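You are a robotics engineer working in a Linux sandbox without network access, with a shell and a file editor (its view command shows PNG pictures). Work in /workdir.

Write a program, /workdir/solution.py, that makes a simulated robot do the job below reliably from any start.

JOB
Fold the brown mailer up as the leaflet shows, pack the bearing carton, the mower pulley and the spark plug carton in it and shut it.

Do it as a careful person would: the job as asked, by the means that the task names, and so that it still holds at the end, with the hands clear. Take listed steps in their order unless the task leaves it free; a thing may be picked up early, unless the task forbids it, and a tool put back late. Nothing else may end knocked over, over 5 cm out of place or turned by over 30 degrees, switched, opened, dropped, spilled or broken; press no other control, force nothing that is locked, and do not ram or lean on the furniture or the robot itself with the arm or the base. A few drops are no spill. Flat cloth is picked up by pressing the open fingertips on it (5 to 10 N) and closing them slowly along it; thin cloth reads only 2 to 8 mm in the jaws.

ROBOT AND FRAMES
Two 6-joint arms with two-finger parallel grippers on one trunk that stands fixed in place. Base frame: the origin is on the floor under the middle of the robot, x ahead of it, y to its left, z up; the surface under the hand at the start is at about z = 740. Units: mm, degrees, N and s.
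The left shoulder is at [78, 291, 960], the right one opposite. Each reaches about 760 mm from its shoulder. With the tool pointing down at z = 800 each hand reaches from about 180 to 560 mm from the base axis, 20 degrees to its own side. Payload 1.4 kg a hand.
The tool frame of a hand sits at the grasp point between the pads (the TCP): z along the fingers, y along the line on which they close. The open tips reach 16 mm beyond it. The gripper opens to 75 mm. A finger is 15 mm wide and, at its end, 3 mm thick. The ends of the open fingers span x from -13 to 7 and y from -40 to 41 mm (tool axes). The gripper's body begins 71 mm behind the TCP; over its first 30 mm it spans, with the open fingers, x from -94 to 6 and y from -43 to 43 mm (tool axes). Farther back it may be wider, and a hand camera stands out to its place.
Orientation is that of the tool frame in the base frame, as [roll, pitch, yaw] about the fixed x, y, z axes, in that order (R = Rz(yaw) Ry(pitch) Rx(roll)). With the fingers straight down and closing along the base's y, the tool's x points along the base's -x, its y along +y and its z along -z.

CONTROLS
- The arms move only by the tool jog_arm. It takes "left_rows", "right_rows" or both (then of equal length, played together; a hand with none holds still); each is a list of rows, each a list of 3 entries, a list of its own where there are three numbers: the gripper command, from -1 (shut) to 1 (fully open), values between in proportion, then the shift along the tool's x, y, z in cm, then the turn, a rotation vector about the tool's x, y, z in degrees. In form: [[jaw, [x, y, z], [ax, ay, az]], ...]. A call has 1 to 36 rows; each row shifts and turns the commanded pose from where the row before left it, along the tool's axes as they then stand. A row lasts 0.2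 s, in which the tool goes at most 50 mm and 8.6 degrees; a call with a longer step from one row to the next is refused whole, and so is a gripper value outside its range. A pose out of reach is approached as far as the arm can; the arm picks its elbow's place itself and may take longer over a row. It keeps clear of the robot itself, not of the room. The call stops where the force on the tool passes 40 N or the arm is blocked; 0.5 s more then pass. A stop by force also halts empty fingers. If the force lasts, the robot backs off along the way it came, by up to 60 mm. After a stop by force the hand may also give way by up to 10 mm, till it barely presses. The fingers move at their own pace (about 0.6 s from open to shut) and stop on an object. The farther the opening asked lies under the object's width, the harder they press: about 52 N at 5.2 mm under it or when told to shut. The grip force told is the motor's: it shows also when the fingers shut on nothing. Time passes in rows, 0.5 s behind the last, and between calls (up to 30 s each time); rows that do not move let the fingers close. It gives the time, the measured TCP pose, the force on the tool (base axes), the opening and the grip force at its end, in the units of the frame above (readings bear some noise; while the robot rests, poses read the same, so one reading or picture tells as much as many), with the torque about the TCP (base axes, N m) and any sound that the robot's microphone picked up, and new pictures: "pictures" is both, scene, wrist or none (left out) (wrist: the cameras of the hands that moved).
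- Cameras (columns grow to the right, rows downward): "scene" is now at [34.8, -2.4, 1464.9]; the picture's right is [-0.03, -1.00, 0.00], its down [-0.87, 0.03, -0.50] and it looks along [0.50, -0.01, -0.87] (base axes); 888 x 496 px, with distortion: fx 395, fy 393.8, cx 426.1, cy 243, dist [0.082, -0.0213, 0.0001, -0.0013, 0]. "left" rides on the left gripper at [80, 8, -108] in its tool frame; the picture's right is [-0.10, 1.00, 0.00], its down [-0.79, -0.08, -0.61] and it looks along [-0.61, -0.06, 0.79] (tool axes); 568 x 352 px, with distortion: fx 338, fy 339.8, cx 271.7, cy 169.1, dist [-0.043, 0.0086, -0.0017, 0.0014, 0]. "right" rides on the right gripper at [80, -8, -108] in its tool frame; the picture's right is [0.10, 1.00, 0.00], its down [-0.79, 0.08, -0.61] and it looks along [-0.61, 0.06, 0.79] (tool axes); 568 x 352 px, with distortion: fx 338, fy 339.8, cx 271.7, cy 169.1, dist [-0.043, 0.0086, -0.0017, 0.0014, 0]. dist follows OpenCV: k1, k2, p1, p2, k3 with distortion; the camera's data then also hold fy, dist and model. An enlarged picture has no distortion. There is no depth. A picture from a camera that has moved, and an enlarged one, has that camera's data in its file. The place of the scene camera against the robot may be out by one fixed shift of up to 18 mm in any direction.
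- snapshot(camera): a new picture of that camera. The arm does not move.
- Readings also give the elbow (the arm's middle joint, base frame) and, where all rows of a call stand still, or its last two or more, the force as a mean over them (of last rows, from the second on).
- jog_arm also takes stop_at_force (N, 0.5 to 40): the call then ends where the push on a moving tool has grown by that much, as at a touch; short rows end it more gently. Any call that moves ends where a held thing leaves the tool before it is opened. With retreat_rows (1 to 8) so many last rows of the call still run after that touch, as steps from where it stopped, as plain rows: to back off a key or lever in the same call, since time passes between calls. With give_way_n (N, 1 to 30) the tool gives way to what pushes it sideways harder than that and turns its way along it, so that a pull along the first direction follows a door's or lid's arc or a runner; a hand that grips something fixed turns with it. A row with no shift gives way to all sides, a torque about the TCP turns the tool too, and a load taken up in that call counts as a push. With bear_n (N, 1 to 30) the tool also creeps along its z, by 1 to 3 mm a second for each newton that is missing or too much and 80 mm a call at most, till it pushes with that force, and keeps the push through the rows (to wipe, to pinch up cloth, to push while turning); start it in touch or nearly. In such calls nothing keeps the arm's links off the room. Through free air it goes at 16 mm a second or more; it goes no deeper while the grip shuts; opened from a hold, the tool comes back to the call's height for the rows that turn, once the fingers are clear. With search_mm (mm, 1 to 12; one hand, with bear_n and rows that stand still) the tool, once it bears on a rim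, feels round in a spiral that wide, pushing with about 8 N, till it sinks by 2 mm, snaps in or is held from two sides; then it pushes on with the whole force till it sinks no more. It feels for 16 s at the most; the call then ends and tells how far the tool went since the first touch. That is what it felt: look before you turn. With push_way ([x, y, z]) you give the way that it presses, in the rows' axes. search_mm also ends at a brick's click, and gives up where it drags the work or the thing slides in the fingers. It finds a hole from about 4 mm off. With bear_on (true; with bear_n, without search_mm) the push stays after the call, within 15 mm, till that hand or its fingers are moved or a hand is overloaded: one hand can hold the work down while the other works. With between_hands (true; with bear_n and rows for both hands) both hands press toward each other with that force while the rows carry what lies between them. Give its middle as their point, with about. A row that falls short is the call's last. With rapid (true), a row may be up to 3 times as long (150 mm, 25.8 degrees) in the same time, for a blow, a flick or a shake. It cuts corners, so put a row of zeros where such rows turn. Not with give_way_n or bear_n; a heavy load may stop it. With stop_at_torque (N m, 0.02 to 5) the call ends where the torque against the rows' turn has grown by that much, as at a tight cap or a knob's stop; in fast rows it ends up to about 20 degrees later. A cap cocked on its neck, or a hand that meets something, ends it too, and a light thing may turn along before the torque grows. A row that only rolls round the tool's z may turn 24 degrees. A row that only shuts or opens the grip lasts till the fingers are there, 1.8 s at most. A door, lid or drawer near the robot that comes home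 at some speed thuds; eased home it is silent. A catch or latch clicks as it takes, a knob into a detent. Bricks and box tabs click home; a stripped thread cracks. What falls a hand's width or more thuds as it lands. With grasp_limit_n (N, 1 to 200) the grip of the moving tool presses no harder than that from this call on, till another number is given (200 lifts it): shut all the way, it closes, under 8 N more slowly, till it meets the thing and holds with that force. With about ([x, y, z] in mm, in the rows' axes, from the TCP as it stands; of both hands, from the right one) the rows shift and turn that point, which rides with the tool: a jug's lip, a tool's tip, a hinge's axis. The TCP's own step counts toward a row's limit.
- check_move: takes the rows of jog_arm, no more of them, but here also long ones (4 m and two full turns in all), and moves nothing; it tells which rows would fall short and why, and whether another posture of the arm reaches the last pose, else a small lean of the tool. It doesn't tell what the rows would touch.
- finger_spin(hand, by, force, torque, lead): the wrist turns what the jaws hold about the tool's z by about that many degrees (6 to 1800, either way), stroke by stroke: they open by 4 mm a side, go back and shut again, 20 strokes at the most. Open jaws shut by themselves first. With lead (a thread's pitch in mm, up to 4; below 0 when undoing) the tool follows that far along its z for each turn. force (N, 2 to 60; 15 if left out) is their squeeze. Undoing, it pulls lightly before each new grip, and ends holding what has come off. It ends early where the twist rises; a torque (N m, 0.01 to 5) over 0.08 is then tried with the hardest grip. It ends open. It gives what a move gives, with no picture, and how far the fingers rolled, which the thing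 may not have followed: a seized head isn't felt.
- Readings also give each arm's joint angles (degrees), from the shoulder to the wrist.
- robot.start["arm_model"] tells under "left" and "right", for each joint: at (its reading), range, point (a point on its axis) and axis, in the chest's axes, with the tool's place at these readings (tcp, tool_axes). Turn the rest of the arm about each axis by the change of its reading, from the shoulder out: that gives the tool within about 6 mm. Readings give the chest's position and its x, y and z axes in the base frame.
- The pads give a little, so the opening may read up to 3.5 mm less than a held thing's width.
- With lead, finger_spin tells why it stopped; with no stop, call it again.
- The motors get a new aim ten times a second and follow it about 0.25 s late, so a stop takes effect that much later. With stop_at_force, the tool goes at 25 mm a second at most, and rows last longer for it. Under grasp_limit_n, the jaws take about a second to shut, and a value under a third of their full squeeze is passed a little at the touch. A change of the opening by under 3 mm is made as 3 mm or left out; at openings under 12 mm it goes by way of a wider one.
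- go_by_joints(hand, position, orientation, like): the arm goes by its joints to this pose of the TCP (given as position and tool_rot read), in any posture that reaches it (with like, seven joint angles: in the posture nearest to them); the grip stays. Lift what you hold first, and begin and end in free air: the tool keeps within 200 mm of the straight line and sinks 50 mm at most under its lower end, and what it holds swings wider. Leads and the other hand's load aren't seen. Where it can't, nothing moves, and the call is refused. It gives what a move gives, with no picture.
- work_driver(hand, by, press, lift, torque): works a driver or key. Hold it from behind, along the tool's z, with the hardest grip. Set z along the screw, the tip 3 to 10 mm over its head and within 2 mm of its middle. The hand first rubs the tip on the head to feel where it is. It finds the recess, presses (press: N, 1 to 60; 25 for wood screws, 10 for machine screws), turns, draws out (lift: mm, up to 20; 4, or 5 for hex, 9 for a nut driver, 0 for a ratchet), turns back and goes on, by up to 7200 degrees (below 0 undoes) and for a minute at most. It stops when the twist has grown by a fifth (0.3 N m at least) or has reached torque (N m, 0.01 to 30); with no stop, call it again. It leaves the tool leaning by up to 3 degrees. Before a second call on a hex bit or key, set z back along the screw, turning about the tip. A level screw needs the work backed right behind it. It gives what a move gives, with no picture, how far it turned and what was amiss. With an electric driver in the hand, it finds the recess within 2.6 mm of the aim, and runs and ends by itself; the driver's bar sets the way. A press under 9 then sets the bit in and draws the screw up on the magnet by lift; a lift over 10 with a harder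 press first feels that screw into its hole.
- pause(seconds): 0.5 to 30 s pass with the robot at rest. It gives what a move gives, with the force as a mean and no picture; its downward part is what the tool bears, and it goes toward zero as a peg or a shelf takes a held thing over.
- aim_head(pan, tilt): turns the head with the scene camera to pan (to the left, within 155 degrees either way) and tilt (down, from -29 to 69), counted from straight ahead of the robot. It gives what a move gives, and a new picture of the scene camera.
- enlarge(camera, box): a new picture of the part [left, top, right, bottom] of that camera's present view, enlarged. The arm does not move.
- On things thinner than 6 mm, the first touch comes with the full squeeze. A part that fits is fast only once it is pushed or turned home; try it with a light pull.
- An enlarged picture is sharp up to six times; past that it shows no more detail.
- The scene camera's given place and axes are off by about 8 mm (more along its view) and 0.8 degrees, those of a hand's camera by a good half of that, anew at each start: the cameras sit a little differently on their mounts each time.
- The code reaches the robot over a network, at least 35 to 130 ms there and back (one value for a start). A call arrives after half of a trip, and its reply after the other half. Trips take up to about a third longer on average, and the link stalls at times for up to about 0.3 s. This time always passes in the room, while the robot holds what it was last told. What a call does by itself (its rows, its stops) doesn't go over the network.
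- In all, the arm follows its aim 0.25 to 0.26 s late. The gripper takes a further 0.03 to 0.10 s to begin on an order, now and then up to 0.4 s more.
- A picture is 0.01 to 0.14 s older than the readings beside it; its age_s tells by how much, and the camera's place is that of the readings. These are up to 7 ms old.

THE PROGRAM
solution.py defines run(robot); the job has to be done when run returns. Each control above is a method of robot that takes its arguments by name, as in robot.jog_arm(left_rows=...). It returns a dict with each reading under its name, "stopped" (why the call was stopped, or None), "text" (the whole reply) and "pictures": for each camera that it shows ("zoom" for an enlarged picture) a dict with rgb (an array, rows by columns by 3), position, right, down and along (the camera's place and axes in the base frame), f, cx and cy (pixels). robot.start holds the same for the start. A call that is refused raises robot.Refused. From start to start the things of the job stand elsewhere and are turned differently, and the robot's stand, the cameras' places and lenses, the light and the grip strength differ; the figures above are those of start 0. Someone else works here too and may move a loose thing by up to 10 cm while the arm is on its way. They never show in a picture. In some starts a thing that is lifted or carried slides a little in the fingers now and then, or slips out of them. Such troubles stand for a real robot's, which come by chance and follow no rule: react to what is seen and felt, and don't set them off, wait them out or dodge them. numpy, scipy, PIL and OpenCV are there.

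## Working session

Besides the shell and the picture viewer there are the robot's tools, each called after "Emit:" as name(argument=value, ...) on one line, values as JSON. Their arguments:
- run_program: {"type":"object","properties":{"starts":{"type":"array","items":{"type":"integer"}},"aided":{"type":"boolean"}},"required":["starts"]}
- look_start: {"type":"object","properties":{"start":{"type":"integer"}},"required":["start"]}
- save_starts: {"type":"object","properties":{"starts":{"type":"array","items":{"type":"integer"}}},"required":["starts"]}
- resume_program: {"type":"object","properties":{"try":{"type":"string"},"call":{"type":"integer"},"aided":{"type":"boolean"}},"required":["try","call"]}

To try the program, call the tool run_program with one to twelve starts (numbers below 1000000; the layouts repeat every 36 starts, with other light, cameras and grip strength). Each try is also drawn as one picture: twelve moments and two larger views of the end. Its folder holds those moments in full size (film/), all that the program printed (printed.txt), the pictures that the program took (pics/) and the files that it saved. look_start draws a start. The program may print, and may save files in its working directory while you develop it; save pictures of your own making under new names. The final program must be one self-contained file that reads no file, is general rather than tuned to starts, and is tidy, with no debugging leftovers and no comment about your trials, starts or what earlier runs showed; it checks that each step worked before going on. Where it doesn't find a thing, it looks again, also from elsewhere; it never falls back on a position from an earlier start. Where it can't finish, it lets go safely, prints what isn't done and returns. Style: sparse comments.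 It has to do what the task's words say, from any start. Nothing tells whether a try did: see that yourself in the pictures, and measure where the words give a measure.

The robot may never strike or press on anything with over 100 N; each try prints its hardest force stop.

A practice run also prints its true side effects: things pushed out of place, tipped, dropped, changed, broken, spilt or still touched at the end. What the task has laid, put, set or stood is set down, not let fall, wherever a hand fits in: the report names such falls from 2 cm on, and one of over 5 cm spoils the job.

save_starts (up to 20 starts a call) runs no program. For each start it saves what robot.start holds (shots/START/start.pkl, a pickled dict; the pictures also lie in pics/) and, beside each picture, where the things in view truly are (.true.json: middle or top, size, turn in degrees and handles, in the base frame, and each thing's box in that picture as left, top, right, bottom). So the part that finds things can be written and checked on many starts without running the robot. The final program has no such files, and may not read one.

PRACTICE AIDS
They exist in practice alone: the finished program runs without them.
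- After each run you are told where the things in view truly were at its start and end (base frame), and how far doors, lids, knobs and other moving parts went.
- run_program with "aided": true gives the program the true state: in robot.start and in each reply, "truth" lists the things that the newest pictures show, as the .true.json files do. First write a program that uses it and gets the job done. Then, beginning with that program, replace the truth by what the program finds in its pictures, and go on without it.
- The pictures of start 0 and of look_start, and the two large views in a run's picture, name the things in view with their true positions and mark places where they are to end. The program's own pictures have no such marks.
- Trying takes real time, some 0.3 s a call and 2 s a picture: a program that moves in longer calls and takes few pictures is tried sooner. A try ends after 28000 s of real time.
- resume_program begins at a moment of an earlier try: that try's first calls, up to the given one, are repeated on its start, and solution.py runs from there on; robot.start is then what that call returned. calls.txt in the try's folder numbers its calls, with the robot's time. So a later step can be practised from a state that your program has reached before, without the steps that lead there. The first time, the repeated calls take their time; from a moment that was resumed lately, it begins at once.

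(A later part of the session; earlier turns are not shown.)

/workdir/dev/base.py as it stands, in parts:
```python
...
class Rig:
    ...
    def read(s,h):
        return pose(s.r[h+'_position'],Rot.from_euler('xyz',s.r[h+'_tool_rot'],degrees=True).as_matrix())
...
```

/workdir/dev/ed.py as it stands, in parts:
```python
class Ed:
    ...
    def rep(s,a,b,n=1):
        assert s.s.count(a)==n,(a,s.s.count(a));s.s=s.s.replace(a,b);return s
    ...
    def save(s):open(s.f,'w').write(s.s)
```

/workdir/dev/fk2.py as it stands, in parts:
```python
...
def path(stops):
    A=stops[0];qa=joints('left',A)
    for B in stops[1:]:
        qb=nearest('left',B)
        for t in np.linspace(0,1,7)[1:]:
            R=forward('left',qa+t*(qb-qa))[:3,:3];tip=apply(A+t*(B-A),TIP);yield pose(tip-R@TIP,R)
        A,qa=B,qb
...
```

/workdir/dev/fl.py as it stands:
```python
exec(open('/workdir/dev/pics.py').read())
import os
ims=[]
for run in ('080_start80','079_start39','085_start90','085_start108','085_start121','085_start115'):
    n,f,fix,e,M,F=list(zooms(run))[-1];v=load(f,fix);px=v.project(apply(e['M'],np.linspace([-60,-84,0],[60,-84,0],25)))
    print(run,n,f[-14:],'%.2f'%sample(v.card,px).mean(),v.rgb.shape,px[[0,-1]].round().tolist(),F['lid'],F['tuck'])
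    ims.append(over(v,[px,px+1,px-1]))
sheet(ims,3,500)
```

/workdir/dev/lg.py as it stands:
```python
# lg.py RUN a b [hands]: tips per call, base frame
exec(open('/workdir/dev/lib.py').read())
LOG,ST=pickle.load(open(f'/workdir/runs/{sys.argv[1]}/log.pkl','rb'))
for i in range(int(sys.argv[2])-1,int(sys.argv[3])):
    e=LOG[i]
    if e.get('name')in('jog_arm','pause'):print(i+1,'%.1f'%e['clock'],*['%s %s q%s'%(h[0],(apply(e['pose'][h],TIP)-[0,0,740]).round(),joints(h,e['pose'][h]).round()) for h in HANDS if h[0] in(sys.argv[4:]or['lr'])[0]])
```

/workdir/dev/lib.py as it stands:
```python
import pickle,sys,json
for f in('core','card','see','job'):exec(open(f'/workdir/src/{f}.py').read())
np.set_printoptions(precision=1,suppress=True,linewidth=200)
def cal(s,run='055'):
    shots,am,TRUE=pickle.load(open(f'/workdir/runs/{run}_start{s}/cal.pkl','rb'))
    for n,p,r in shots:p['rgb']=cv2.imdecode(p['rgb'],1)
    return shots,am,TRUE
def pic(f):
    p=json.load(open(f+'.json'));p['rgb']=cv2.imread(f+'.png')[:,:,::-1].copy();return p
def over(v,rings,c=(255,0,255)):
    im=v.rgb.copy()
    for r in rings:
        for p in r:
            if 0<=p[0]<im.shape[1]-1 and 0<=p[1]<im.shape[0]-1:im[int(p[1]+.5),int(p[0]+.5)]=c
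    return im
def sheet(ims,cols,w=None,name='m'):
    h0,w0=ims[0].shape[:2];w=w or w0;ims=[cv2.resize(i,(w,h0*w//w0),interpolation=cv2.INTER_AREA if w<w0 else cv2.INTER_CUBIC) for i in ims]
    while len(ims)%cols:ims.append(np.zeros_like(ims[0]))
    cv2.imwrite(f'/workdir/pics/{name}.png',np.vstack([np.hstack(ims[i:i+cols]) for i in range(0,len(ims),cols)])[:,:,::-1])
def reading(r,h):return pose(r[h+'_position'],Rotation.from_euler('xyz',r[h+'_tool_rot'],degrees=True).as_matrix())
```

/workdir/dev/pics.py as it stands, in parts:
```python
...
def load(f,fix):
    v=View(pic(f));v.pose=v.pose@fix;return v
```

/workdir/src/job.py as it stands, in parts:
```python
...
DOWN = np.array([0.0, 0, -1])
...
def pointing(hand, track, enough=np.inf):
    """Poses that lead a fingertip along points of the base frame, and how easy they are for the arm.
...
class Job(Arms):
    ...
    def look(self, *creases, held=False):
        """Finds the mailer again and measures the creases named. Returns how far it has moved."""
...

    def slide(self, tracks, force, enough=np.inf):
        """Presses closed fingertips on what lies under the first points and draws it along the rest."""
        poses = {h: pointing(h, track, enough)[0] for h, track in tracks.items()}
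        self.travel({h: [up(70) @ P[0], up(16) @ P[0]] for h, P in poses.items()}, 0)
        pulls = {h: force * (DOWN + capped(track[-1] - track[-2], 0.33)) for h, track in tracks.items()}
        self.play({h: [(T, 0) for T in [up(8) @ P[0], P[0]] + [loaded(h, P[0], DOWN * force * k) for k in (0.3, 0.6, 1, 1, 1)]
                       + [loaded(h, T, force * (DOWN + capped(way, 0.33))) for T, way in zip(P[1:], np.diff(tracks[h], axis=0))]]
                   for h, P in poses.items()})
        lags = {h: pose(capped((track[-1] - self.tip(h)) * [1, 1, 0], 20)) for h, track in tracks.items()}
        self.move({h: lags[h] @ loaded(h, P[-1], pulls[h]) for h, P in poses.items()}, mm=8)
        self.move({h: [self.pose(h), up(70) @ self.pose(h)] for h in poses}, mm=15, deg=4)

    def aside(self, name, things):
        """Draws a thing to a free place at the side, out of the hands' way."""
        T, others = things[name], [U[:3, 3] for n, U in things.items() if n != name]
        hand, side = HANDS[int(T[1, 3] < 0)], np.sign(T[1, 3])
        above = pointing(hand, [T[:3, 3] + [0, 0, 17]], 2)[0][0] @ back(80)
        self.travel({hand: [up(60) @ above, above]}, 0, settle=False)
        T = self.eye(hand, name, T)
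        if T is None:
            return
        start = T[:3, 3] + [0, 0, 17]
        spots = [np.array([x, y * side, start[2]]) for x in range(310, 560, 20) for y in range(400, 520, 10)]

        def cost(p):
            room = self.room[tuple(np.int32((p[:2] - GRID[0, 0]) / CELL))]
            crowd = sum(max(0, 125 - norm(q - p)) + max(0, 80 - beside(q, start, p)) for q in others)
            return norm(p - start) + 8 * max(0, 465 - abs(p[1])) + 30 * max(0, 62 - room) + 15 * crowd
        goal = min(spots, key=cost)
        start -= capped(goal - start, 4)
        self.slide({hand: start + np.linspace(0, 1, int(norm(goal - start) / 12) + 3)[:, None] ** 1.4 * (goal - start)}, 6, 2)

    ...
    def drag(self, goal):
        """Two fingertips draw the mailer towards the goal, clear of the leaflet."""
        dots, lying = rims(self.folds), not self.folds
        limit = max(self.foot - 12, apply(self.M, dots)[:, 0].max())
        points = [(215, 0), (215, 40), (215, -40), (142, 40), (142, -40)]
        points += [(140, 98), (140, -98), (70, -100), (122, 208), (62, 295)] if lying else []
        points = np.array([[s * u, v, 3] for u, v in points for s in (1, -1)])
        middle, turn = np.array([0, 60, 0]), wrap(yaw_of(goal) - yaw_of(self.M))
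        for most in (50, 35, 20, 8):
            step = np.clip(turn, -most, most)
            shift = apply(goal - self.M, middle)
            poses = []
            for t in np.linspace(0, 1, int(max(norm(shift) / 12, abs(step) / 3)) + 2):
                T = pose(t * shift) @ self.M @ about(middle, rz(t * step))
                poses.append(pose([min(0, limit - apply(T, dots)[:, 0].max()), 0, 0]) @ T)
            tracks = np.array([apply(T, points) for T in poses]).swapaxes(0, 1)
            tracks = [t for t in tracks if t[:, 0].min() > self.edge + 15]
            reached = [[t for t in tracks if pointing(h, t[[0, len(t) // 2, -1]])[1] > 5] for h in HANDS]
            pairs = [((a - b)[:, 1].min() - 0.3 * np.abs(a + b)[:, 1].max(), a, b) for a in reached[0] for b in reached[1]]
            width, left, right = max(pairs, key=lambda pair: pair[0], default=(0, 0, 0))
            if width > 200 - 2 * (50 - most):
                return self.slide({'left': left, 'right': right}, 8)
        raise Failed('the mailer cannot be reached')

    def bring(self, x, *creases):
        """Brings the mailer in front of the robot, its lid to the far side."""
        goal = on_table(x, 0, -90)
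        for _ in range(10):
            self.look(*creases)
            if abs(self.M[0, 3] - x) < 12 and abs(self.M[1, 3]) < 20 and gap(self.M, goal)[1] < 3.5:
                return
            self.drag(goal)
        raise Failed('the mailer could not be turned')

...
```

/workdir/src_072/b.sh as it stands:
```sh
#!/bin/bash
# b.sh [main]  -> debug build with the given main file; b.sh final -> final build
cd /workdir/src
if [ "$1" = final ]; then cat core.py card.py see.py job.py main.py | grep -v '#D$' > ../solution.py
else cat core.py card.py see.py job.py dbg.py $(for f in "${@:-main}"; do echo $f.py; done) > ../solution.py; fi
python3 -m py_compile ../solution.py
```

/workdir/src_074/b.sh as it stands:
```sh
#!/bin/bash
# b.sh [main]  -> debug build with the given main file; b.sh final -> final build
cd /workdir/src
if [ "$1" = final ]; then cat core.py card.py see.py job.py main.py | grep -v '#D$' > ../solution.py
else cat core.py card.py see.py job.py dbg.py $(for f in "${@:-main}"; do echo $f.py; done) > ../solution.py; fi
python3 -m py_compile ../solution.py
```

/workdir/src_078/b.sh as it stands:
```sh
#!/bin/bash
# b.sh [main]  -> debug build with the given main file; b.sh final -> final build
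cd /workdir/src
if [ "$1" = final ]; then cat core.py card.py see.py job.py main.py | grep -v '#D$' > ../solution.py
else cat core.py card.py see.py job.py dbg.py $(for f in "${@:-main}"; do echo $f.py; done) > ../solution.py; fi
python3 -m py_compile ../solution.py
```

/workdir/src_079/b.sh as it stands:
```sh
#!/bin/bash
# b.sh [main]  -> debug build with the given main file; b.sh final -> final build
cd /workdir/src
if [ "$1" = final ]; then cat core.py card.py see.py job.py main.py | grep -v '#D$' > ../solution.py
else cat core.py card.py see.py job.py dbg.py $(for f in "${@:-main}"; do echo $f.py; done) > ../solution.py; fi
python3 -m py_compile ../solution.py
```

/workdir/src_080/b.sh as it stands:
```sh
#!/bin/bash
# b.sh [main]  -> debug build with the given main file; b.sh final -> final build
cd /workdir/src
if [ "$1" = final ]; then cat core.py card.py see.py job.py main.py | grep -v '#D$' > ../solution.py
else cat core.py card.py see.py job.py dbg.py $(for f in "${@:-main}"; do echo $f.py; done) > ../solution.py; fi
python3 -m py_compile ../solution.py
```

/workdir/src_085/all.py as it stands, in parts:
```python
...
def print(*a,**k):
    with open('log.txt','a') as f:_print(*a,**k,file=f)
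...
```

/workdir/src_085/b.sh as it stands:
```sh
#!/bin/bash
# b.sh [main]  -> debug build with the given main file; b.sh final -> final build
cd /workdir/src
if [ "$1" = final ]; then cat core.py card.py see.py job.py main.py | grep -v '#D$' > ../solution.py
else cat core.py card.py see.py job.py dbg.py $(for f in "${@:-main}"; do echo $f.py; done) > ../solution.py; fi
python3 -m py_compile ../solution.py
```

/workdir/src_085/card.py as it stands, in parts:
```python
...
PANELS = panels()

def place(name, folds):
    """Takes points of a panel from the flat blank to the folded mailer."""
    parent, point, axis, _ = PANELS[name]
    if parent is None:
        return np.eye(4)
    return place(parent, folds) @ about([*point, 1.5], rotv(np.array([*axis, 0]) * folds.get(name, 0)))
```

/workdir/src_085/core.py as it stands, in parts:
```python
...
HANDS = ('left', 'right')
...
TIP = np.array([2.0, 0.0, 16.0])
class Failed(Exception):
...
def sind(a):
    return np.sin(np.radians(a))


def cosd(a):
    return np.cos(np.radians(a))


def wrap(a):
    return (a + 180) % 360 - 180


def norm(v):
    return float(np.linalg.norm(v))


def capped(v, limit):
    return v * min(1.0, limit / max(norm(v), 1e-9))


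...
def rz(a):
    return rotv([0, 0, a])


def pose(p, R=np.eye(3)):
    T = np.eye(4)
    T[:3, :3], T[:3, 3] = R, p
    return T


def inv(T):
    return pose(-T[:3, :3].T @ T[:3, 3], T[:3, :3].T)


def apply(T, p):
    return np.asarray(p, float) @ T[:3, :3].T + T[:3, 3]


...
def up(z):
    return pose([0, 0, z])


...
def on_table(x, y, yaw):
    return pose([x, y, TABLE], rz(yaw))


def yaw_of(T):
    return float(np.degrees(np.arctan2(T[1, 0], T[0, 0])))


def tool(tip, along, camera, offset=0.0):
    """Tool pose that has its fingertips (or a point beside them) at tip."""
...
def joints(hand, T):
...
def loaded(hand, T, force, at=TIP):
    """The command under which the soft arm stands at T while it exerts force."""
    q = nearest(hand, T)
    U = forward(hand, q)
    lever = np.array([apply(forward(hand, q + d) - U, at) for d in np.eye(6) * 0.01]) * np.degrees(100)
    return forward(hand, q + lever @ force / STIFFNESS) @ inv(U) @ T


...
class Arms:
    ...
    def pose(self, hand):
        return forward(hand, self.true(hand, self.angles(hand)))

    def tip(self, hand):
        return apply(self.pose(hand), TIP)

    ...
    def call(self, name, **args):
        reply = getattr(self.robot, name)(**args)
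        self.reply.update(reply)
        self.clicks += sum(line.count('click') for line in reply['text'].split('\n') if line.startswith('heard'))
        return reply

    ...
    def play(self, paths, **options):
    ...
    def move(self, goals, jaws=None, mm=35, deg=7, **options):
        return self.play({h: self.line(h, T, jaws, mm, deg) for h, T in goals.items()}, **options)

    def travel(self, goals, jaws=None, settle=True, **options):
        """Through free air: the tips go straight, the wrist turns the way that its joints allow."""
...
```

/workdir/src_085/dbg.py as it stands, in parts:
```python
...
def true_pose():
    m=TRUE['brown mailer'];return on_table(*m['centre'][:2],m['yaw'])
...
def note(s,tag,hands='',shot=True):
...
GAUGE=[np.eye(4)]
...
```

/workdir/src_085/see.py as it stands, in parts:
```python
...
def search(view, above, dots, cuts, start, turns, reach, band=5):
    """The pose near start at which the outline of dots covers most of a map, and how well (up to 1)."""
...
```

```bash
cd /workdir; cat > dev/dr.py <<'E'
exec(open('/workdir/dev/lib.py').read())
import glob,re
rows=[]
for run in sys.argv[1:]:
  for d in sorted(glob.glob(f'/workdir/runs/{run}*')):
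    LOG,ST=pickle.load(open(d+'/log.pkl','rb'))
    txt=open(d+'/log.txt').read()
    a=re.search(r'== making room #(\d+)',txt);b=re.search(r'(square|end) #(\d+)',txt)
    if not a:continue
    a,b=int(a[1]),int(b[2])
    en=[i for i in range(a,b) if LOG[i]['name'] in('enlarge','snapshot')]
    def TM(i):m=LOG[i]['truth']['brown mailer'];return on_table(*m['centre'][:2],m['yaw'])
    for i,j in zip(en,en[1:]):
        if j-i<4:continue
        M0,M1=TM(i),TM(j)
        js=[k for k in range(i+1,j) if LOG[k]['name']=='jog_arm']
        st=[k for k in js if all(apply(LOG[k]['pose'][h],TIP)[2]>752 for h in HANDS) and k<js[-1]][-1]
        for h in HANDS:
            P0,P1=LOG[st]['pose'][h],LOG[js[-2]]['pose'][h]
            p0,p1=apply(P0,TIP),apply(P1,TIP)
            mv=(apply(M1@inv(M0),p0)-p0)[:2];way=(p1-p0)[:2]
            if norm(way)<45:continue
            loc=P0[:3,:3].T@np.r_[way,0]/norm(way)
            rows.append((np.degrees(np.arccos(-P0[2,2])),np.degrees(np.arccos(-P1[2,2])),joints(h,P0)[5],loc[0],loc[1],norm(way),mv@way/norm(way)**2,d[-12:],h[0]))
rows.sort(key=lambda r:(abs(r[2])>20,r[0]))
for r in rows:print('lean %.0f-%.0f roll %.0f dir %.1f,%.1f len %.0f follow %.2f %s %s'%r)
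E
python3 dev/dr.py 080 085
```

```text
lean 2-3 roll -0 dir -0.2,1.0 len 51 follow 0.69 085_start115 r
lean 4-20 roll -0 dir -1.0,-0.3 len 215 follow 0.83 085_start109 r
lean 5-7 roll -0 dir -0.9,-0.5 len 72 follow 0.84 /080_start73 r
lean 5-6 roll -0 dir -0.7,-0.7 len 72 follow 0.75 085_start112 r
lean 5-4 roll 0 dir -1.0,-0.0 len 50 follow 0.67 /080_start51 l
lean 5-6 roll -0 dir -0.8,-0.6 len 64 follow 0.84 085_start109 r
lean 5-6 roll -0 dir 0.2,-1.0 len 137 follow 0.79 /080_start75 l
lean 6-7 roll -0 dir -0.6,0.8 len 68 follow 0.69 /080_start83 l
lean 6-6 roll -0 dir -0.1,-1.0 len 45 follow 0.78 085_start118 l
lean 6-8 roll -0 dir -0.5,0.9 len 70 follow 0.69 085_start121 l
lean 6-6 roll -0 dir 0.6,0.8 len 51 follow 0.70 085_start115 l
lean 7-8 roll 0 dir -0.5,0.9 len 65 follow 0.70 /080_start85 l
lean 7-6 roll 0 dir 0.7,0.8 len 60 follow 0.64 /080_start83 r
lean 7-7 roll 0 dir -0.3,-0.9 len 50 follow 0.78 /080_start80 r
lean 8-7 roll -1 dir 0.6,-0.8 len 51 follow 0.72 /080_start80 l
lean 8-3 roll -0 dir 0.9,0.3 len 78 follow 0.30 /080_start51 r
lean 8-6 roll -0 dir 1.0,0.1 len 53 follow 0.60 085_start118 r
lean 9-8 roll -0 dir 0.4,0.9 len 89 follow 0.77 085_start110 r
lean 9-7 roll -0 dir 0.9,-0.3 len 63 follow 0.34 085_start117 l
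lean 9-6 roll 0 dir 0.9,-0.5 len 80 follow 0.72 085_start109 l
lean 9-5 roll -0 dir 1.0,0.2 len 55 follow 0.50 /080_start51 r
lean 9-10 roll -0 dir 0.4,0.9 len 88 follow 0.75 /080_start74 r
lean 10-10 roll 0 dir 0.1,1.0 len 83 follow 0.76 085_start110 l
lean 10-10 roll 0 dir 0.2,1.0 len 85 follow 0.70 /080_start74 l
lean 10-8 roll -0 dir 0.9,-0.3 len 80 follow 0.18 085_start120 l
lean 10-5 roll -0 dir 1.0,-0.2 len 52 follow 0.46 /080_start73 l
lean 10-7 roll -0 dir 0.9,-0.3 len 81 follow 0.18 085_start117 l
lean 10-10 roll -0 dir 0.3,-1.0 len 150 follow 0.77 /080_start75 r
lean 10-23 roll 0 dir -1.0,0.0 len 149 follow 0.85 /080_start85 l
lean 10-10 roll -0 dir 0.9,-0.3 len 81 follow 0.27 /080_start84 l
lean 10-23 roll -0 dir -1.0,0.0 len 152 follow 0.84 085_start121 l
lean 11-9 roll -0 dir 0.9,-0.3 len 46 follow 0.58 085_start117 l
lean 11-8 roll 0 dir 0.8,0.5 len 97 follow 0.50 /080_start85 r
lean 11-5 roll 0 dir 0.9,-0.3 len 92 follow 0.50 /080_start73 l
lean 11-11 roll 0 dir 0.9,0.4 len 53 follow 0.66 /080_start85 r
lean 11-7 roll 0 dir 0.9,0.5 len 116 follow 0.59 085_start121 r
lean 11-8 roll -0 dir 0.9,-0.4 len 103 follow 0.70 085_start112 l
lean 11-9 roll 0 dir 0.9,-0.3 len 59 follow 0.48 /085_start90 l
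lean 11-8 roll 0 dir 0.9,-0.3 len 95 follow 0.16 085_start120 l
lean 11-7 roll -0 dir 0.9,0.3 len 106 follow 0.19 /080_start51 r
lean 11-6 roll -0 dir 1.0,-0.1 len 97 follow 0.52 085_start118 r
lean 11-9 roll -0 dir 0.9,-0.3 len 94 follow 0.20 085_start117 l
lean 12-8 roll -0 dir 0.9,-0.4 len 110 follow 0.73 /080_start90 l
lean 12-10 roll 0 dir 0.9,-0.4 len 104 follow 0.50 /085_start90 l
lean 12-10 roll -0 dir 0.9,-0.2 len 64 follow 0.47 085_start120 l
lean 12-10 roll 0 dir 0.9,-0.3 len 96 follow 0.17 /080_start84 l
lean 12-10 roll -0 dir 0.9,-0.3 len 69 follow 0.44 /080_start84 l
lean 12-9 roll 0 dir 0.9,-0.3 len 108 follow 0.14 085_start120 l
lean 13-10 roll -0 dir 0.9,-0.2 len 109 follow 0.15 085_start117 l
lean 13-8 roll -0 dir 0.7,-0.7 len 136 follow 0.75 085_start109 l
lean 13-9 roll -0 dir 0.8,-0.6 len 121 follow 0.76 /080_start73 l
lean 13-12 roll 0 dir 0.9,0.3 len 101 follow 0.21 /080_start51 r
lean 13-11 roll 0 dir 0.9,-0.3 len 109 follow 0.13 /080_start84 l
lean 14-10 roll 0 dir 0.9,-0.3 len 119 follow 0.17 085_start120 l
lean 14-24 roll -0 dir -1.0,0.1 len 104 follow 0.85 /080_start85 l
lean 15-10 roll -0 dir 0.9,-0.2 len 133 follow 0.16 /080_start84 l
lean 15-10 roll -0 dir 1.0,-0.1 len 134 follow 0.21 085_start117 l
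lean 15-23 roll -0 dir -1.0,0.2 len 92 follow 0.89 085_start121 l
lean 15-10 roll 0 dir 0.9,-0.2 len 141 follow 0.12 085_start120 l
lean 15-11 roll -0 dir 0.9,0.2 len 132 follow 0.21 /080_start51 r
lean 17-10 roll -0 dir 0.9,-0.2 len 155 follow 0.14 /080_start84 l
lean 18-9 roll -0 dir 0.9,-0.2 len 162 follow 0.12 085_start120 l
lean 19-10 roll -0 dir 0.9,-0.3 len 179 follow 0.58 085_start109 l
lean 20-12 roll -0 dir 0.9,0.1 len 160 follow 0.22 /080_start51 r
lean 20-11 roll 0 dir 0.9,-0.1 len 170 follow 0.15 /080_start84 l
lean 21-11 roll 0 dir 0.9,-0.1 len 172 follow 0.12 085_start120 l
lean 22-9 roll -0 dir 0.9,-0.3 len 203 follow 0.55 /080_start73 l
lean 23-7 roll -0 dir 0.9,-0.1 len 215 follow 0.11 /080_start84 l
lean 23-11 roll -0 dir 0.9,-0.1 len 193 follow 0.12 085_start120 l
lean 25-9 roll -0 dir 0.9,-0.1 len 173 follow 0.76 085_start109 l
lean 27-10 roll 0 dir 0.9,-0.0 len 178 follow 0.71 /080_start73 l
lean 0-1 roll 62 dir 0.1,1.0 len 110 follow 0.83 /080_start77 r
lean 0-1 roll -38 dir -0.7,0.7 len 77 follow 0.79 085_start114 r
lean 0-3 roll -38 dir -1.0,0.2 len 115 follow 0.82 /080_start55 l
lean 0-2 roll 62 dir 0.1,1.0 len 124 follow 0.83 085_start113 r
lean 2-19 roll 38 dir -0.9,0.4 len 233 follow 0.86 /080_start73 r
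lean 4-7 roll -39 dir 0.6,-0.8 len 116 follow 0.78 085_start109 r
lean 4-7 roll -39 dir 0.6,-0.8 len 134 follow 0.80 /080_start73 r
lean 5-4 roll -39 dir 0.8,0.6 len 85 follow 0.75 085_start114 l
lean 6-11 roll -39 dir 0.5,-0.9 len 222 follow 0.88 085_start109 r
lean 6-9 roll -39 dir 0.5,-0.8 len 205 follow 0.84 /080_start73 r
lean 7-25 roll 40 dir -0.7,0.7 len 206 follow 0.92 /080_start73 r
lean 8-5 roll -39 dir 0.8,-0.5 len 97 follow 0.79 /080_start77 l
lean 8-27 roll 39 dir -0.6,0.8 len 207 follow 0.97 085_start109 r
lean 9-3 roll -40 dir 0.8,-0.6 len 114 follow 0.82 085_start113 l
lean 9-3 roll -40 dir 0.0,-1.0 len 201 follow 0.79 085_start109 l
lean 9-2 roll -40 dir 0.0,-1.0 len 204 follow 0.76 /080_start73 l
lean 9-5 roll -40 dir 0.9,0.5 len 99 follow 0.80 /080_start55 r
lean 15-25 roll 41 dir -1.0,0.1 len 128 follow 0.91 /080_start80 r
lean 29-11 roll -45 dir 0.4,-0.8 len 194 follow 0.81 /080_start80 l
lean 32-11 roll 46 dir 0.6,-0.6 len 247 follow 0.79 /080_start85 r
lean 34-10 roll 47 dir 0.6,-0.6 len 260 follow 0.80 085_start121 r
lean 35-11 roll 47 dir 0.6,-0.6 len 230 follow 0.50 /080_start85 r
lean 35-14 roll 47 dir 0.6,-0.6 len 226 follow 0.44 085_start121 r
```

```bash
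cd /workdir; cat dev/ed.py dev/st.py; cat > dev/e.py <<'E'
exec(open('/workdir/dev/ed.py').read())
e=Ed('job.py')
e.rep('''    def slide(self, tracks, force, enough=np.inf):
        """Presses closed fingertips on what lies under the first points and draws it along the rest."""
        poses = {h: pointing(h, track, enough)[0] for h, track in tracks.items()}
        self.travel({h: [up(70) @ P[0], up(16) @ P[0]] for h, P in poses.items()}, 0)
        pulls = {h: force * (DOWN + capped(track[-1] - track[-2], 0.33)) for h, track in tracks.items()}
        self.play({h: [(T, 0) for T in [up(8) @ P[0], P[0]] + [loaded(h, P[0], DOWN * force * k) for k in (0.3, 0.6, 1, 1, 1)]
                       + [loaded(h, T, force * (DOWN + capped(way, 0.33))) for T, way in zip(P[1:], np.diff(tracks[h], axis=0))]]
                   for h, P in poses.items()})
        lags = {h: pose(capped((track[-1] - self.tip(h)) * [1, 1, 0], 20)) for h, track in tracks.items()}
        self.move({h: lags[h] @ loaded(h, P[-1], pulls[h]) for h, P in poses.items()}, mm=8)
''','''    def slide(self, tracks, forces, enough=np.inf):
        """Presses closed fingertips on what lies under the first points and draws it along the rest."""
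        poses, paths = {h: pointing(h, track, enough)[0] for h, track in tracks.items()}, {}
        for h, P in poses.items():
            paths[h] = [up(8) @ P[0], P[0]] + [loaded(h, P[0], DOWN * forces[h] * k) for k in (0.3, 0.6, 1, 1, 1)]
            paths[h] += [loaded(h, T, forces[h] * (DOWN + capped(way, 0.33)))
                         for T, way in zip(P[1:], np.diff(tracks[h], axis=0))]
        self.travel({h: [up(70) @ P[0], up(16) @ P[0]] for h, P in poses.items()}, 0)
        self.play({h: [(T, 0) for T in path] for h, path in paths.items()})
        self.move({h: pose(capped((tracks[h][-1] - self.tip(h)) * [1, 1, 0], 20)) @ path[-1] for h, path in paths.items()}, mm=8)
''')
e.rep('''(goal - start)}, 6, 2)''','''(goal - start)}, {hand: 6}, 2)''')
e.rep('''                return self.slide({'left': left, 'right': right}, 8)
''','''                # The finger that goes farther presses harder, or the other one would brake the mailer.
                ways = np.array([norm(t[-1] - t[0]) + 1 for t in (left, right)])
                return self.slide({'left': left, 'right': right}, dict(zip(HANDS, 4 + 10 * ways / ways.max())))
''')
e.save()
E
python3 dev/e.py; cat > src/p.py <<'E'
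def _fb(self):
    self.bring(min(360, self.foot - 335));self.note('square');raise Failed('test end')
STEPS=STEPS[:2]+(('x',_fb),)
E
python3 dev/st.py 085_start120:69 && src/b.sh r main p all && echo ok
```

```text
class Ed:
    def __init__(s,f):s.f='/workdir/src/'+f;s.s=open(s.f).read()
    def rep(s,a,b,n=1):
        assert s.s.count(a)==n,(a,s.s.count(a));s.s=s.s.replace(a,b);return s
    def cut(s,a,b,new):
        assert s.s.count(a)==1,(a,s.s.count(a));i=s.s.index(a);j=s.s.index(b,i+1) if b else len(s.s);s.s=s.s[:i]+new+s.s[j:];return s
    def save(s):open(s.f,'w').write(s.s)
# st.py RUN:CALL ... -> src/r.py (states for resumes, told apart by the clock)
import pickle,sys,zlib
S={}
for a in sys.argv[1:]:
    r,n=a.split(':');LOG,ST=pickle.load(open(f'/workdir/runs/{r}/log.pkl','rb'));n=int(n)
    S[ST[n][0] if isinstance(ST[n],tuple) else LOG[n-1]['clock']]=(n,zlib.compress(ST[n][1] if isinstance(ST[n],tuple) else ST[n]))
open('/workdir/src/r.py','w').write(f'SAVED={S!r}\n')
ok
```

Emit:
resume_program(try="085_start120", call=69, aided=true)

```text
start 120: the program ran to its end; ended at 135 s after 40 calls; force stops 1, the hardest at 40 N; side effects: none; picture: runs/086_start120/film.png
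truly, at the start (base frame, mm): brown mailer middle [451.0, -38.0, 741.0], turned -122.0 degrees; bearing carton middle [418.0, 362.0, 748.0], turned -17.0 degrees; brown mailer inside top [454.0, -40.0, 743.0], turned -122.0 degrees; mower pulley middle [528.0, -384.0, 748.0], turned -104.0 degrees; spark plug carton middle [711.0, 186.0, 749.0], turned 78.0 degrees; brown mailer left front ear middle [438.0, 129.0, 741.0], turned to -0.0 degrees (shut 90.0, open 0.0); brown mailer front wall middle [366.0, 15.0, 741.0], turned to 0.0 degrees (shut 90.0, open 0.0); brown mailer right front ear middle [296.0, -101.0, 741.0], turned to -0.0 degrees (shut 90.0, open 0.0); brown mailer left outer wall middle [526.0, 83.0, 741.0], turned to 0.0 degrees (shut 90.0, open 0.0); brown mailer left wall top middle [545.0, 114.0, 741.0], turned to 0.0 degrees (shut 90.0, open 0.0); brown mailer left inner wall middle [564.0, 145.0, 741.0], turned to 0.0 degrees (shut 90.0, open 0.0); brown mailer right wall top middle [357.0, -190.0, 741.0], turned to 0.0 degrees (shut 90.0, open 0.0); brown mailer right outer wall middle [376.0, -159.0, 741.0], turned to 0.0 degrees (shut 90.0, open 0.0); brown mailer right inner wall middle [338.0, -221.0, 741.0], turned to 0.0 degrees (shut 90.0, open 0.0); brown mailer left back ear middle [606.0, 25.0, 741.0], turned to 0.0 degrees (shut 90.0, open 0.0); brown mailer right back ear middle [464.0, -205.0, 741.0], turned to 0.0 degrees (shut 90.0, open 0.0)
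truly, at the end (base frame, mm): brown mailer middle [363.0, -2.0, 742.0], turned -92.0 degrees; bearing carton middle [418.0, 465.0, 748.0], turned -2.0 degrees; brown mailer inside top [367.0, -2.0, 743.0], turned -92.0 degrees; mower pulley middle [524.0, -481.0, 748.0], turned -115.0 degrees; spark plug carton middle [564.0, 466.0, 749.0], turned 106.0 degrees; brown mailer left inner wall middle [370.0, 213.0, 741.0], turned to 0.0 degrees (shut 90.0, open 0.0); brown mailer left wall top middle [369.0, 176.0, 742.0], turned to -0.0 degrees (shut 90.0, open 0.0); brown mailer right inner wall middle [356.0, -217.0, 742.0], turned to 0.0 degrees (shut 90.0, open 0.0); brown mailer right wall top middle [357.0, -181.0, 742.0], turned to -0.0 degrees (shut 90.0, open 0.0); brown mailer left outer wall middle [367.0, 140.0, 742.0], turned to 0.0 degrees (shut 90.0, open 0.0); brown mailer right outer wall middle [358.0, -144.0, 742.0], turned to 0.0 degrees (shut 90.0, open 0.0); brown mailer right back ear middle [457.0, -140.0, 742.0], turned to 0.0 degrees (shut 90.0, open 0.0); brown mailer left front ear middle [268.0, 136.0, 742.0], turned to 0.0 degrees (shut 90.0, open 0.0); brown mailer left back ear middle [466.0, 129.0, 742.0], turned to 0.0 degrees (shut 90.0, open 0.0); brown mailer right front ear middle [260.0, -134.0, 742.0], turned to 0.0 degrees (shut 90.0, open 0.0); brown mailer right lid wing middle [559.0, -131.0, 742.0], turned to 0.0 degrees (shut 90.0, open 0.0)
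truly, parts that move: brown mailer left front ear turns from 90 (shut) to 0 (open) degrees: -0 at the start, -0 to -0 on the way, 0 at the end; brown mailer front wall turns from 90 (shut) to 0 (open) degrees: 0 at the start, 0 to 0 on the way, 0 at the end; brown mailer right front ear turns from 90 (shut) to 0 (open) degrees: -0 at the start, -0 to -0 on the way, 0 at the end; brown mailer left outer wall turns from 90 (shut) to 0 (open) degrees: 0 at the start, 0 to 0 on the way, 0 at the end; brown mailer left wall top turns from 90 (shut) to 0 (open) degrees: 0 at the start, -0.2 to 0 on the way, -0 at the end; brown mailer left inner wall turns from 90 (shut) to 0 (open) degrees: 0 at the start, 0 to 0.2 on the way, 0 at the end; brown mailer right wall top turns from 90 (shut) to 0 (open) degrees: 0 at the start, -0.1 to 0 on the way, -0 at the end; brown mailer right outer wall turns from 90 (shut) to 0 (open) degrees: 0 at the start, 0 to 0 on the way, 0 at the end
FAILED in x test end
```

```bash
cd /workdir; cat runs/086_start120/log.txt; cat runs/086_start120/printed.txt | head; sed -n 68,115p runs/086_start120/calls.txt | cut -c1-150; python3 dev/lg.py 086_start120 1 40
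```

```text
  saw 452,-31,-121 e0,0,0 0.99
 >> stopped in row 15 (left hand): the force on the tool passed its limit at 40 N (the readings are from after the stop)
  saw 445,-7,-113 e1,0,0 0.99
  saw 425,-2,-107 e0,0,0 0.98
  saw 405,2,-102 e0,0,0 0.95
  saw 374,7,-93 e0,1,-1 0.94
  saw 364,3,-91 e0,1,0 0.90
square #107 135s (0,-1,1,0/0)
FAILED test end
end #108 135s (0,-1,1,0/0)
final {'ri': 0, 'rt': 0, 'rbe': 0, 'ro': 0, 'rw': 0, 'lfe': 0, 'rfe': 0, 'li': 0, 'lt': 0, 'lo': 0, 'lbe': 0, 'front': 0, 'back': 0}
  items spark -475,185,9 bearing -469,39,8 mower 473,178,8
FAILED in x test end
68 78.8 s enlarge
69 78.9 s snapshot
70 80.0 s pause
71 80.1 s snapshot
72 80.2 s enlarge
73 83.4 s jog_arm
74 84.2 s jog_arm
75 87.6 s jog_arm
76 93.4 s jog_arm
77 96.0 s jog_arm
78 96.1 s enlarge
79 98.2 s jog_arm
80 99.0 s jog_arm
81 99.8 s jog_arm
82 103.6 s jog_arm
83 104.4 s jog_arm
84 106.4 s jog_arm
85 106.4 s enlarge
86 108.4 s jog_arm
87 109.2 s jog_arm
88 109.9 s jog_arm
89 113.3 s jog_arm
90 114.3 s jog_arm
91 116.7 s jog_arm
92 116.7 s enlarge
93 118.5 s jog_arm
94 119.3 s jog_arm
95 120.1 s jog_arm
96 123.1 s jog_arm
97 123.8 s jog_arm
98 126.0 s jog_arm
99 126.1 s enlarge
100 127.6 s jog_arm
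101 128.4 s jog_arm
102 129.2 s jog_arm
103 131.8 s jog_arm
104 132.7 s jog_arm
105 135.1 s jog_arm
106 135.1 s enlarge
107 135.3 s snapshot
108 135.3 s snapshot
109 135.4 s snapshot
3 83.4 l [529. 174.  23.] q[15. 46. 89. 22. 89. -0.] r [ 375. -235.   23.] q[ 12.  29. 117.  27.  90.  -0.]
4 84.2 l [527. 174.  19.] q[15. 46. 89. 22. 90. -0.] r [ 375. -237.   19.] q[ 11.  29. 117.  26.  90.  -0.]
5 87.6 l [456. 194.   1.] q[ 15.  39. 105.  18.  90.  -0.] r [ 382. -234.    3.] q[ 11.  33. 116.  24.  89.  -0.]
6 93.4 l [316. 210.  -2.] q[ 19.  25. 131.  17.  90.   1.] r [ 407. -206.    1.] q[ 15.  38. 108.  27.  91.   1.]
7 96.0 l [306. 213.  65.] q[ 19.  15. 126.  35.  90.   1.] r [ 407. -209.   63.] q[ 15.  29. 104.  38.  91.   1.]
9 98.2 l [482. 205.  16.] q[13. 42. 95. 27. 90.  0.] r [ 399. -219.   21.] q[ 14.  31. 113.  26.  90.   0.]
10 99.0 l [490. 206.  17.] q[12. 44. 93. 28. 90. -0.] r [ 397. -220.   18.] q[ 14.  31. 114.  25.  90.   0.]
11 99.8 l [493. 207.  18.] q[12. 44. 92. 29. 90. -0.] r [ 397. -220.   18.] q[ 14.  31. 114.  25.  90.   0.]
12 103.6 l [322. 215.  -1.] q[ 17.  29. 124.  24.  89.  -1.] r [ 398. -218.    2.] q[ 14.  34. 114.  22.  90.  -0.]
13 104.4 l [295. 224.  -0.] q[ 17.  29. 126.  28.  89.  -1.] r [ 399. -216.    2.] q[ 14.  35. 113.  23.  90.  -0.]
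14 106.4 l [295. 226.  73.] q[ 17.  21. 118.  48.  89.  -1.] r [ 396. -220.   67.] q[ 14.  25. 110.  35.  90.  -0.]
16 108.4 l [440. 216.  16.] q[ 12.  38. 102.  29.  90.  -0.] r [ 402. -221.   21.] q[ 13.  32. 112.  26.  90.  -0.]
17 109.2 l [446. 216.  16.] q[ 12.  39. 100.  30.  90.  -0.] r [ 399. -220.   19.] q[ 13.  32. 113.  25.  90.   0.]
18 109.9 l [450. 215.  19.] q[12. 40. 99. 31. 90. -0.] r [ 399. -220.   19.] q[ 13.  32. 113.  25.  90.   0.]
19 113.3 l [329. 212.  -1.] q[ 18.  30. 123.  24.  89.  -0.] r [ 400. -214.    2.] q[ 14.  34. 114.  22.  90.   0.]
20 114.3 l [314. 214.  -1.] q[ 18.  28. 126.  24.  89.  -0.] r [ 400. -215.    2.] q[ 14.  34. 114.  22.  90.   0.]
21 116.7 l [316. 214.  70.] q[ 18.  20. 117.  43.  89.  -0.] r [ 398. -216.   67.] q[ 14.  25. 111.  34.  91.   0.]
23 118.5 l [399. 220.  18.] q[ 13.  33. 110.  28.  90.   0.] r [ 403. -216.   20.] q[ 14.  32. 112.  25.  91.   0.]
24 119.3 l [407. 222.  17.] q[ 13.  35. 108.  29.  90.  -0.] r [ 399. -216.   18.] q[ 14.  32. 113.  25.  90.   0.]
25 120.1 l [410. 221.  18.] q[ 13.  35. 107.  30.  90.  -0.] r [ 399. -216.   18.] q[ 14.  32. 113.  25.  90.   0.]
26 123.1 l [315. 216.   2.] q[ 18.  29. 124.  26.  89.  -0.] r [ 401. -210.    2.] q[ 14.  34. 114.  21.  89.   0.]
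27 123.8 l [312. 216.   2.] q[ 18.  30. 123.  28.  89.  -0.] r [ 401. -211.    2.] q[ 14.  34. 114.  21.  89.   0.]
28 126.0 l [313. 218.  73.] q[ 17.  22. 115.  47.  89.  -0.] r [ 399. -211.   67.] q[ 14.  25. 110.  34.  89.   0.]
30 127.6 l [377. 221.  19.] q[ 14.  31. 114.  29.  90.   0.] r [ 403. -208.   20.] q[ 15.  32. 112.  25.  90.   0.]
31 128.4 l [383. 222.  18.] q[ 13.  32. 112.  29.  90.  -0.] r [ 401. -210.   18.] q[ 15.  32. 113.  25.  90.   0.]
32 129.2 l [387. 221.  19.] q[ 13.  33. 111.  30.  90.  -0.] r [ 401. -210.   18.] q[ 15.  32. 113.  25.  90.   0.]
33 131.8 l [360. 214.   1.] q[ 15.  33. 117.  26.  89.   0.] r [ 401. -215.    2.] q[ 14.  34. 113.  22.  90.  -0.]
34 132.7 l [358. 214.   0.] q[ 15.  33. 117.  26.  89.   0.] r [ 400. -215.    2.] q[ 14.  34. 114.  22.  90.  -0.]
35 135.1 l [360. 216.  67.] q[ 15.  27. 109.  44.  89.  -0.] r [ 397. -214.   68.] q[ 14.  25. 110.  34.  89.  -0.]Traceback (most recent call last):
  File "/workdir/dev/lg.py", line 5, in <module>
    e=LOG[i]
      ~~~^^^
IndexError: list index out of range
```

```bash
cd /workdir; cat > src/p.py <<'E'
def _fb(self):
    def tp():
        self.call('snapshot',camera='scene');return GAUGE[0]@true_pose()
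    h='left'
    for lean,roll,jaws,N,share in [(15,0,0,8,.33),(15,0,0,8,.8),(3,0,0,8,.8),(-6,0,0,8,.8),(30,0,0,8,.6),(45,0,0,8,.6),(15,0,20,8,.6),(15,45,0,8,.6),(15,90,0,8,.6),(15,-45,0,8,.6),(15,0,0,4,.6)]:
        o=''
        for s in (-1,1):
            M=tp();p=apply(M,[-40,40,3]);out=np.array([p[0]-60,p[1]-300,0]);out/=norm(out)
            P=[tool(p+out*s*d,out*sind(lean)+DOWN*cosd(lean),rz(roll)@-out) for d in np.linspace(0,60,7)]
            self.travel({h:[up(50)@P[0],up(16)@P[0]]},jaws)
            self.play({h:[(T,jaws) for T in [up(8)@P[0],P[0]]+[loaded(h,P[0],DOWN*N*k) for k in (.3,.6,1,1,1)]]})
            a=self.tip(h)
            self.play({h:[(loaded(h,T,N*(DOWN+share*s*out)),jaws) for T in P[1:]]})
            b=self.tip(h);l=np.degrees(np.arcsin(self.pose(h)[:3,2]@out))
            self.move({h:[self.pose(h),up(50)@self.pose(h)]},mm=15,deg=4)
            mv=apply(tp()@inv(M),p)-p
            o+=' | tip %.0f card %.0f lean %.0f'%((b-a)@out,mv@out,l)
        print(lean,roll,jaws,N,share,o)
    raise Failed('test end')
STEPS=STEPS[:2]+(('x',_fb),)
E
src/b.sh r main p all && echo ok
```

```text
ok
```

Emit:
resume_program(try="085_start120", call=69, aided=true)

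```text
start 120: the program ran to its end; ended at 289 s after 177 calls; force stops 0; side effects: none; picture: runs/087_start120/film.png
truly, at the start (base frame, mm): brown mailer middle [451.0, -38.0, 741.0], turned -122.0 degrees; bearing carton middle [418.0, 362.0, 748.0], turned -17.0 degrees; brown mailer inside top [454.0, -40.0, 743.0], turned -122.0 degrees; mower pulley middle [528.0, -384.0, 748.0], turned -104.0 degrees; spark plug carton middle [711.0, 186.0, 749.0], turned 78.0 degrees; brown mailer left front ear middle [438.0, 129.0, 741.0], turned to -0.0 degrees (shut 90.0, open 0.0); brown mailer front wall middle [366.0, 15.0, 741.0], turned to 0.0 degrees (shut 90.0, open 0.0); brown mailer right front ear middle [296.0, -101.0, 741.0], turned to -0.0 degrees (shut 90.0, open 0.0); brown mailer left outer wall middle [526.0, 83.0, 741.0], turned to 0.0 degrees (shut 90.0, open 0.0); brown mailer left wall top middle [545.0, 114.0, 741.0], turned to 0.0 degrees (shut 90.0, open 0.0); brown mailer left inner wall middle [564.0, 145.0, 741.0], turned to 0.0 degrees (shut 90.0, open 0.0); brown mailer right wall top middle [357.0, -190.0, 741.0], turned to 0.0 degrees (shut 90.0, open 0.0); brown mailer right outer wall middle [376.0, -159.0, 741.0], turned to 0.0 degrees (shut 90.0, open 0.0); brown mailer right inner wall middle [338.0, -221.0, 741.0], turned to 0.0 degrees (shut 90.0, open 0.0); brown mailer left back ear middle [606.0, 25.0, 741.0], turned to 0.0 degrees (shut 90.0, open 0.0); brown mailer right back ear middle [464.0, -205.0, 741.0], turned to 0.0 degrees (shut 90.0, open 0.0)
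truly, at the end (base frame, mm): brown mailer middle [415.0, 21.0, 741.0], turned -130.0 degrees; bearing carton middle [418.0, 465.0, 748.0], turned -2.0 degrees; brown mailer inside top [418.0, 19.0, 743.0], turned -130.0 degrees; mower pulley middle [524.0, -481.0, 748.0], turned -115.0 degrees; spark plug carton middle [564.0, 466.0, 749.0], turned 106.0 degrees; brown mailer back wall middle [492.0, -43.0, 742.0], turned to 0.0 degrees (shut 90.0, open 0.0); brown mailer left back ear middle [577.0, 62.0, 742.0], turned to 0.0 degrees (shut 90.0, open 0.0); brown mailer left outer wall middle [506.0, 130.0, 742.0], turned to 0.0 degrees (shut 90.0, open 0.0); brown mailer lid middle [567.0, -106.0, 741.0], turned to -0.0 degrees (shut 90.0, open 0.0); brown mailer left lid wing middle [647.0, -13.0, 742.0], turned to 0.0 degrees (shut 90.0, open 0.0); brown mailer left wall top middle [530.0, 159.0, 742.0], turned to -0.0 degrees (shut 90.0, open 0.0); brown mailer front wall middle [338.0, 85.0, 742.0], turned to 0.0 degrees (shut 90.0, open 0.0); brown mailer right back ear middle [404.0, -146.0, 742.0], turned to 0.0 degrees (shut 90.0, open 0.0); brown mailer left inner wall middle [553.0, 187.0, 742.0], turned to 0.0 degrees (shut 90.0, open 0.0); brown mailer left front ear middle [426.0, 188.0, 742.0], turned to 0.0 degrees (shut 90.0, open 0.0); brown mailer right outer wall middle [324.0, -88.0, 742.0], turned to 0.0 degrees (shut 90.0, open 0.0)
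truly, parts that move: brown mailer left front ear turns from 90 (shut) to 0 (open) degrees: -0 at the start, -0 to -0 on the way, 0 at the end; brown mailer front wall turns from 90 (shut) to 0 (open) degrees: 0 at the start, 0 to 0 on the way, 0 at the end; brown mailer right front ear turns from 90 (shut) to 0 (open) degrees: -0 at the start, -0 to 0.1 on the way, 0.1 at the end; brown mailer left outer wall turns from 90 (shut) to 0 (open) degrees: 0 at the start, 0 to 0 on the way, 0 at the end; brown mailer left wall top turns from 90 (shut) to 0 (open) degrees: 0 at the start, 0 to 0 on the way, -0 at the end; brown mailer left inner wall turns from 90 (shut) to 0 (open) degrees: 0 at the start, 0 to 0 on the way, 0 at the end; brown mailer right wall top turns from 90 (shut) to 0 (open) degrees: 0 at the start, 0 to 0 on the way, 0 at the end; brown mailer right outer wall turns from 90 (shut) to 0 (open) degrees: 0 at the start, 0 to 0 on the way, 0 at the end
FAILED in x test end
```

```bash
cd /workdir; cat runs/087_start120/log.txt
```

```text
15 0 0 8 0.33  | tip -53 card -38 lean 16 | tip 45 card 34 lean 15
15 0 0 8 0.8  | tip -75 card -55 lean 11 | tip 92 card 34 lean 22
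3 0 0 8 0.8  | tip -84 card -56 lean -3 | tip 88 card 48 lean 15
-6 0 0 8 0.8  | tip -87 card -48 lean -14 | tip 85 card 46 lean 15
30 0 0 8 0.6  | tip -57 card -43 lean 30 | tip 70 card 46 lean 32
 >> stopped in row 7 (left hand): the arm was blocked (hand on something outside)
45 0 0 8 0.6  | tip -46 card -21 lean 47 | tip 64 card 50 lean 43
15 0 20 8 0.6  | tip -75 card -57 lean 9 | tip 69 card 42 lean 16
15 45 0 8 0.6  | tip -72 card -56 lean 9 | tip 69 card 45 lean 14
15 90 0 8 0.6  | tip -67 card -53 lean 10 | tip 69 card 43 lean 14
15 -45 0 8 0.6  | tip -74 card -59 lean 9 | tip 68 card 45 lean 14
15 0 0 4 0.6  | tip -64 card -37 lean 11 | tip 65 card 29 lean 13
FAILED test end
end #245 289s (-31,-62,0,-8/0)
final {'ri': 0, 'rt': 0, 'rbe': 0, 'ro': 0, 'rw': 0, 'lfe': 0, 'rfe': 0, 'li': 0, 'back': 0, 'lo': 0, 'lbe': 0, 'front': 0, 'lt': 0, 'lid': 0, 'lw': 0}
  items spark -437,-172,9 bearing -342,-283,8 mower 314,406,8
```

```bash
cd /workdir; cp src_085/job.py src/job.py; cat > dev/e.py <<'E'
exec(open('/workdir/dev/ed.py').read())
e=Ed('job.py')
e.rep('''            pairs = [((a - b)[:, 1].min() - 0.3 * np.abs(a + b)[:, 1].max(), a, b) for a in reached[0] for b in reached[1]]
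            width, left, right = max(pairs, key=lambda pair: pair[0], default=(0, 0, 0))
            if width > 200 - 2 * (50 - most):
                return self.slide({'left': left, 'right': right}, 8)
''','''            pairs = [((a - b)[:, 1].min() - 0.3 * np.abs(a + b)[:, 1].max(), a, b) for a in reached[0] for b in reached[1]]
            pairs = [(width + 200 * (stays(a) + stays(b)), a, b) for width, a, b in pairs if width > 100 + 2 * most]
            if pairs:
                return self.slide(dict(zip(HANDS, max(pairs, key=lambda pair: pair[0])[1:])), 8)
''')
e.rep('''        middle, turn = np.array([0, 60, 0]), wrap(yaw_of(goal) - yaw_of(self.M))
''','''        middle, turn = np.array([0, 60, 0]), wrap(yaw_of(goal) - yaw_of(self.M))

        def stays(track):
            """A finger slips over the card by up to a third of its way."""
            way = track[-1] - track[0]
            return int(on_blank(apply(inv(self.M), track[0] + way / 3 + capped(way, 12))))
''')
e.rep("        for _ in range(10):\n            self.look(*creases)\n            if abs(self.M[0, 3] - x)","        for _ in range(20):\n            self.look(*creases)\n            if abs(self.M[0, 3] - x)")
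e.save()
e=Ed('card.py')
e.rep('''def place(name, folds):''','''def on_blank(p):
    return any(cv2.pointPolygonTest(np.float32(panel[3]), (p[0], p[1]), True) > -1.5 for panel in PANELS.values())


def place(name, folds):''')
e.save()
E
python3 dev/e.py; cat > src/p.py <<'E'
def _fb(self):
    self.bring(min(360, self.foot - 335));self.note('square');raise Failed('test end')
STEPS=STEPS[:2]+(('x',_fb),)
E
src/b.sh r main p all && echo ok; sed -i 's/\[-1\];v=load/[0];v=load/' dev/fl.py; python3 dev/fl.py
```

```text
ok
080_start80 695 pics/723_scene 0.00 (496, 888, 3) [[409.0, 306.0], [468.0, 292.0]] 90.9 88.7
079_start39 700 pics/732_scene 0.00 (496, 888, 3) [[405.0, 297.0], [454.0, 292.0]] 90.9 88.7
085_start90 716 pics/745_scene 0.00 (496, 888, 3) [[404.0, 326.0], [467.0, 316.0]] 90.9 88.7
085_start108 691 pics/717_scene 0.00 (496, 888, 3) [[414.0, 284.0], [464.0, 271.0]] 90.9 88.7
085_start121 716 pics/743_scene 0.00 (496, 888, 3) [[416.0, 302.0], [465.0, 287.0]] 90.9 88.7
085_start115 668 pics/694_scene 0.00 (496, 888, 3) [[405.0, 302.0], [456.0, 287.0]] 90.9 88.7
```

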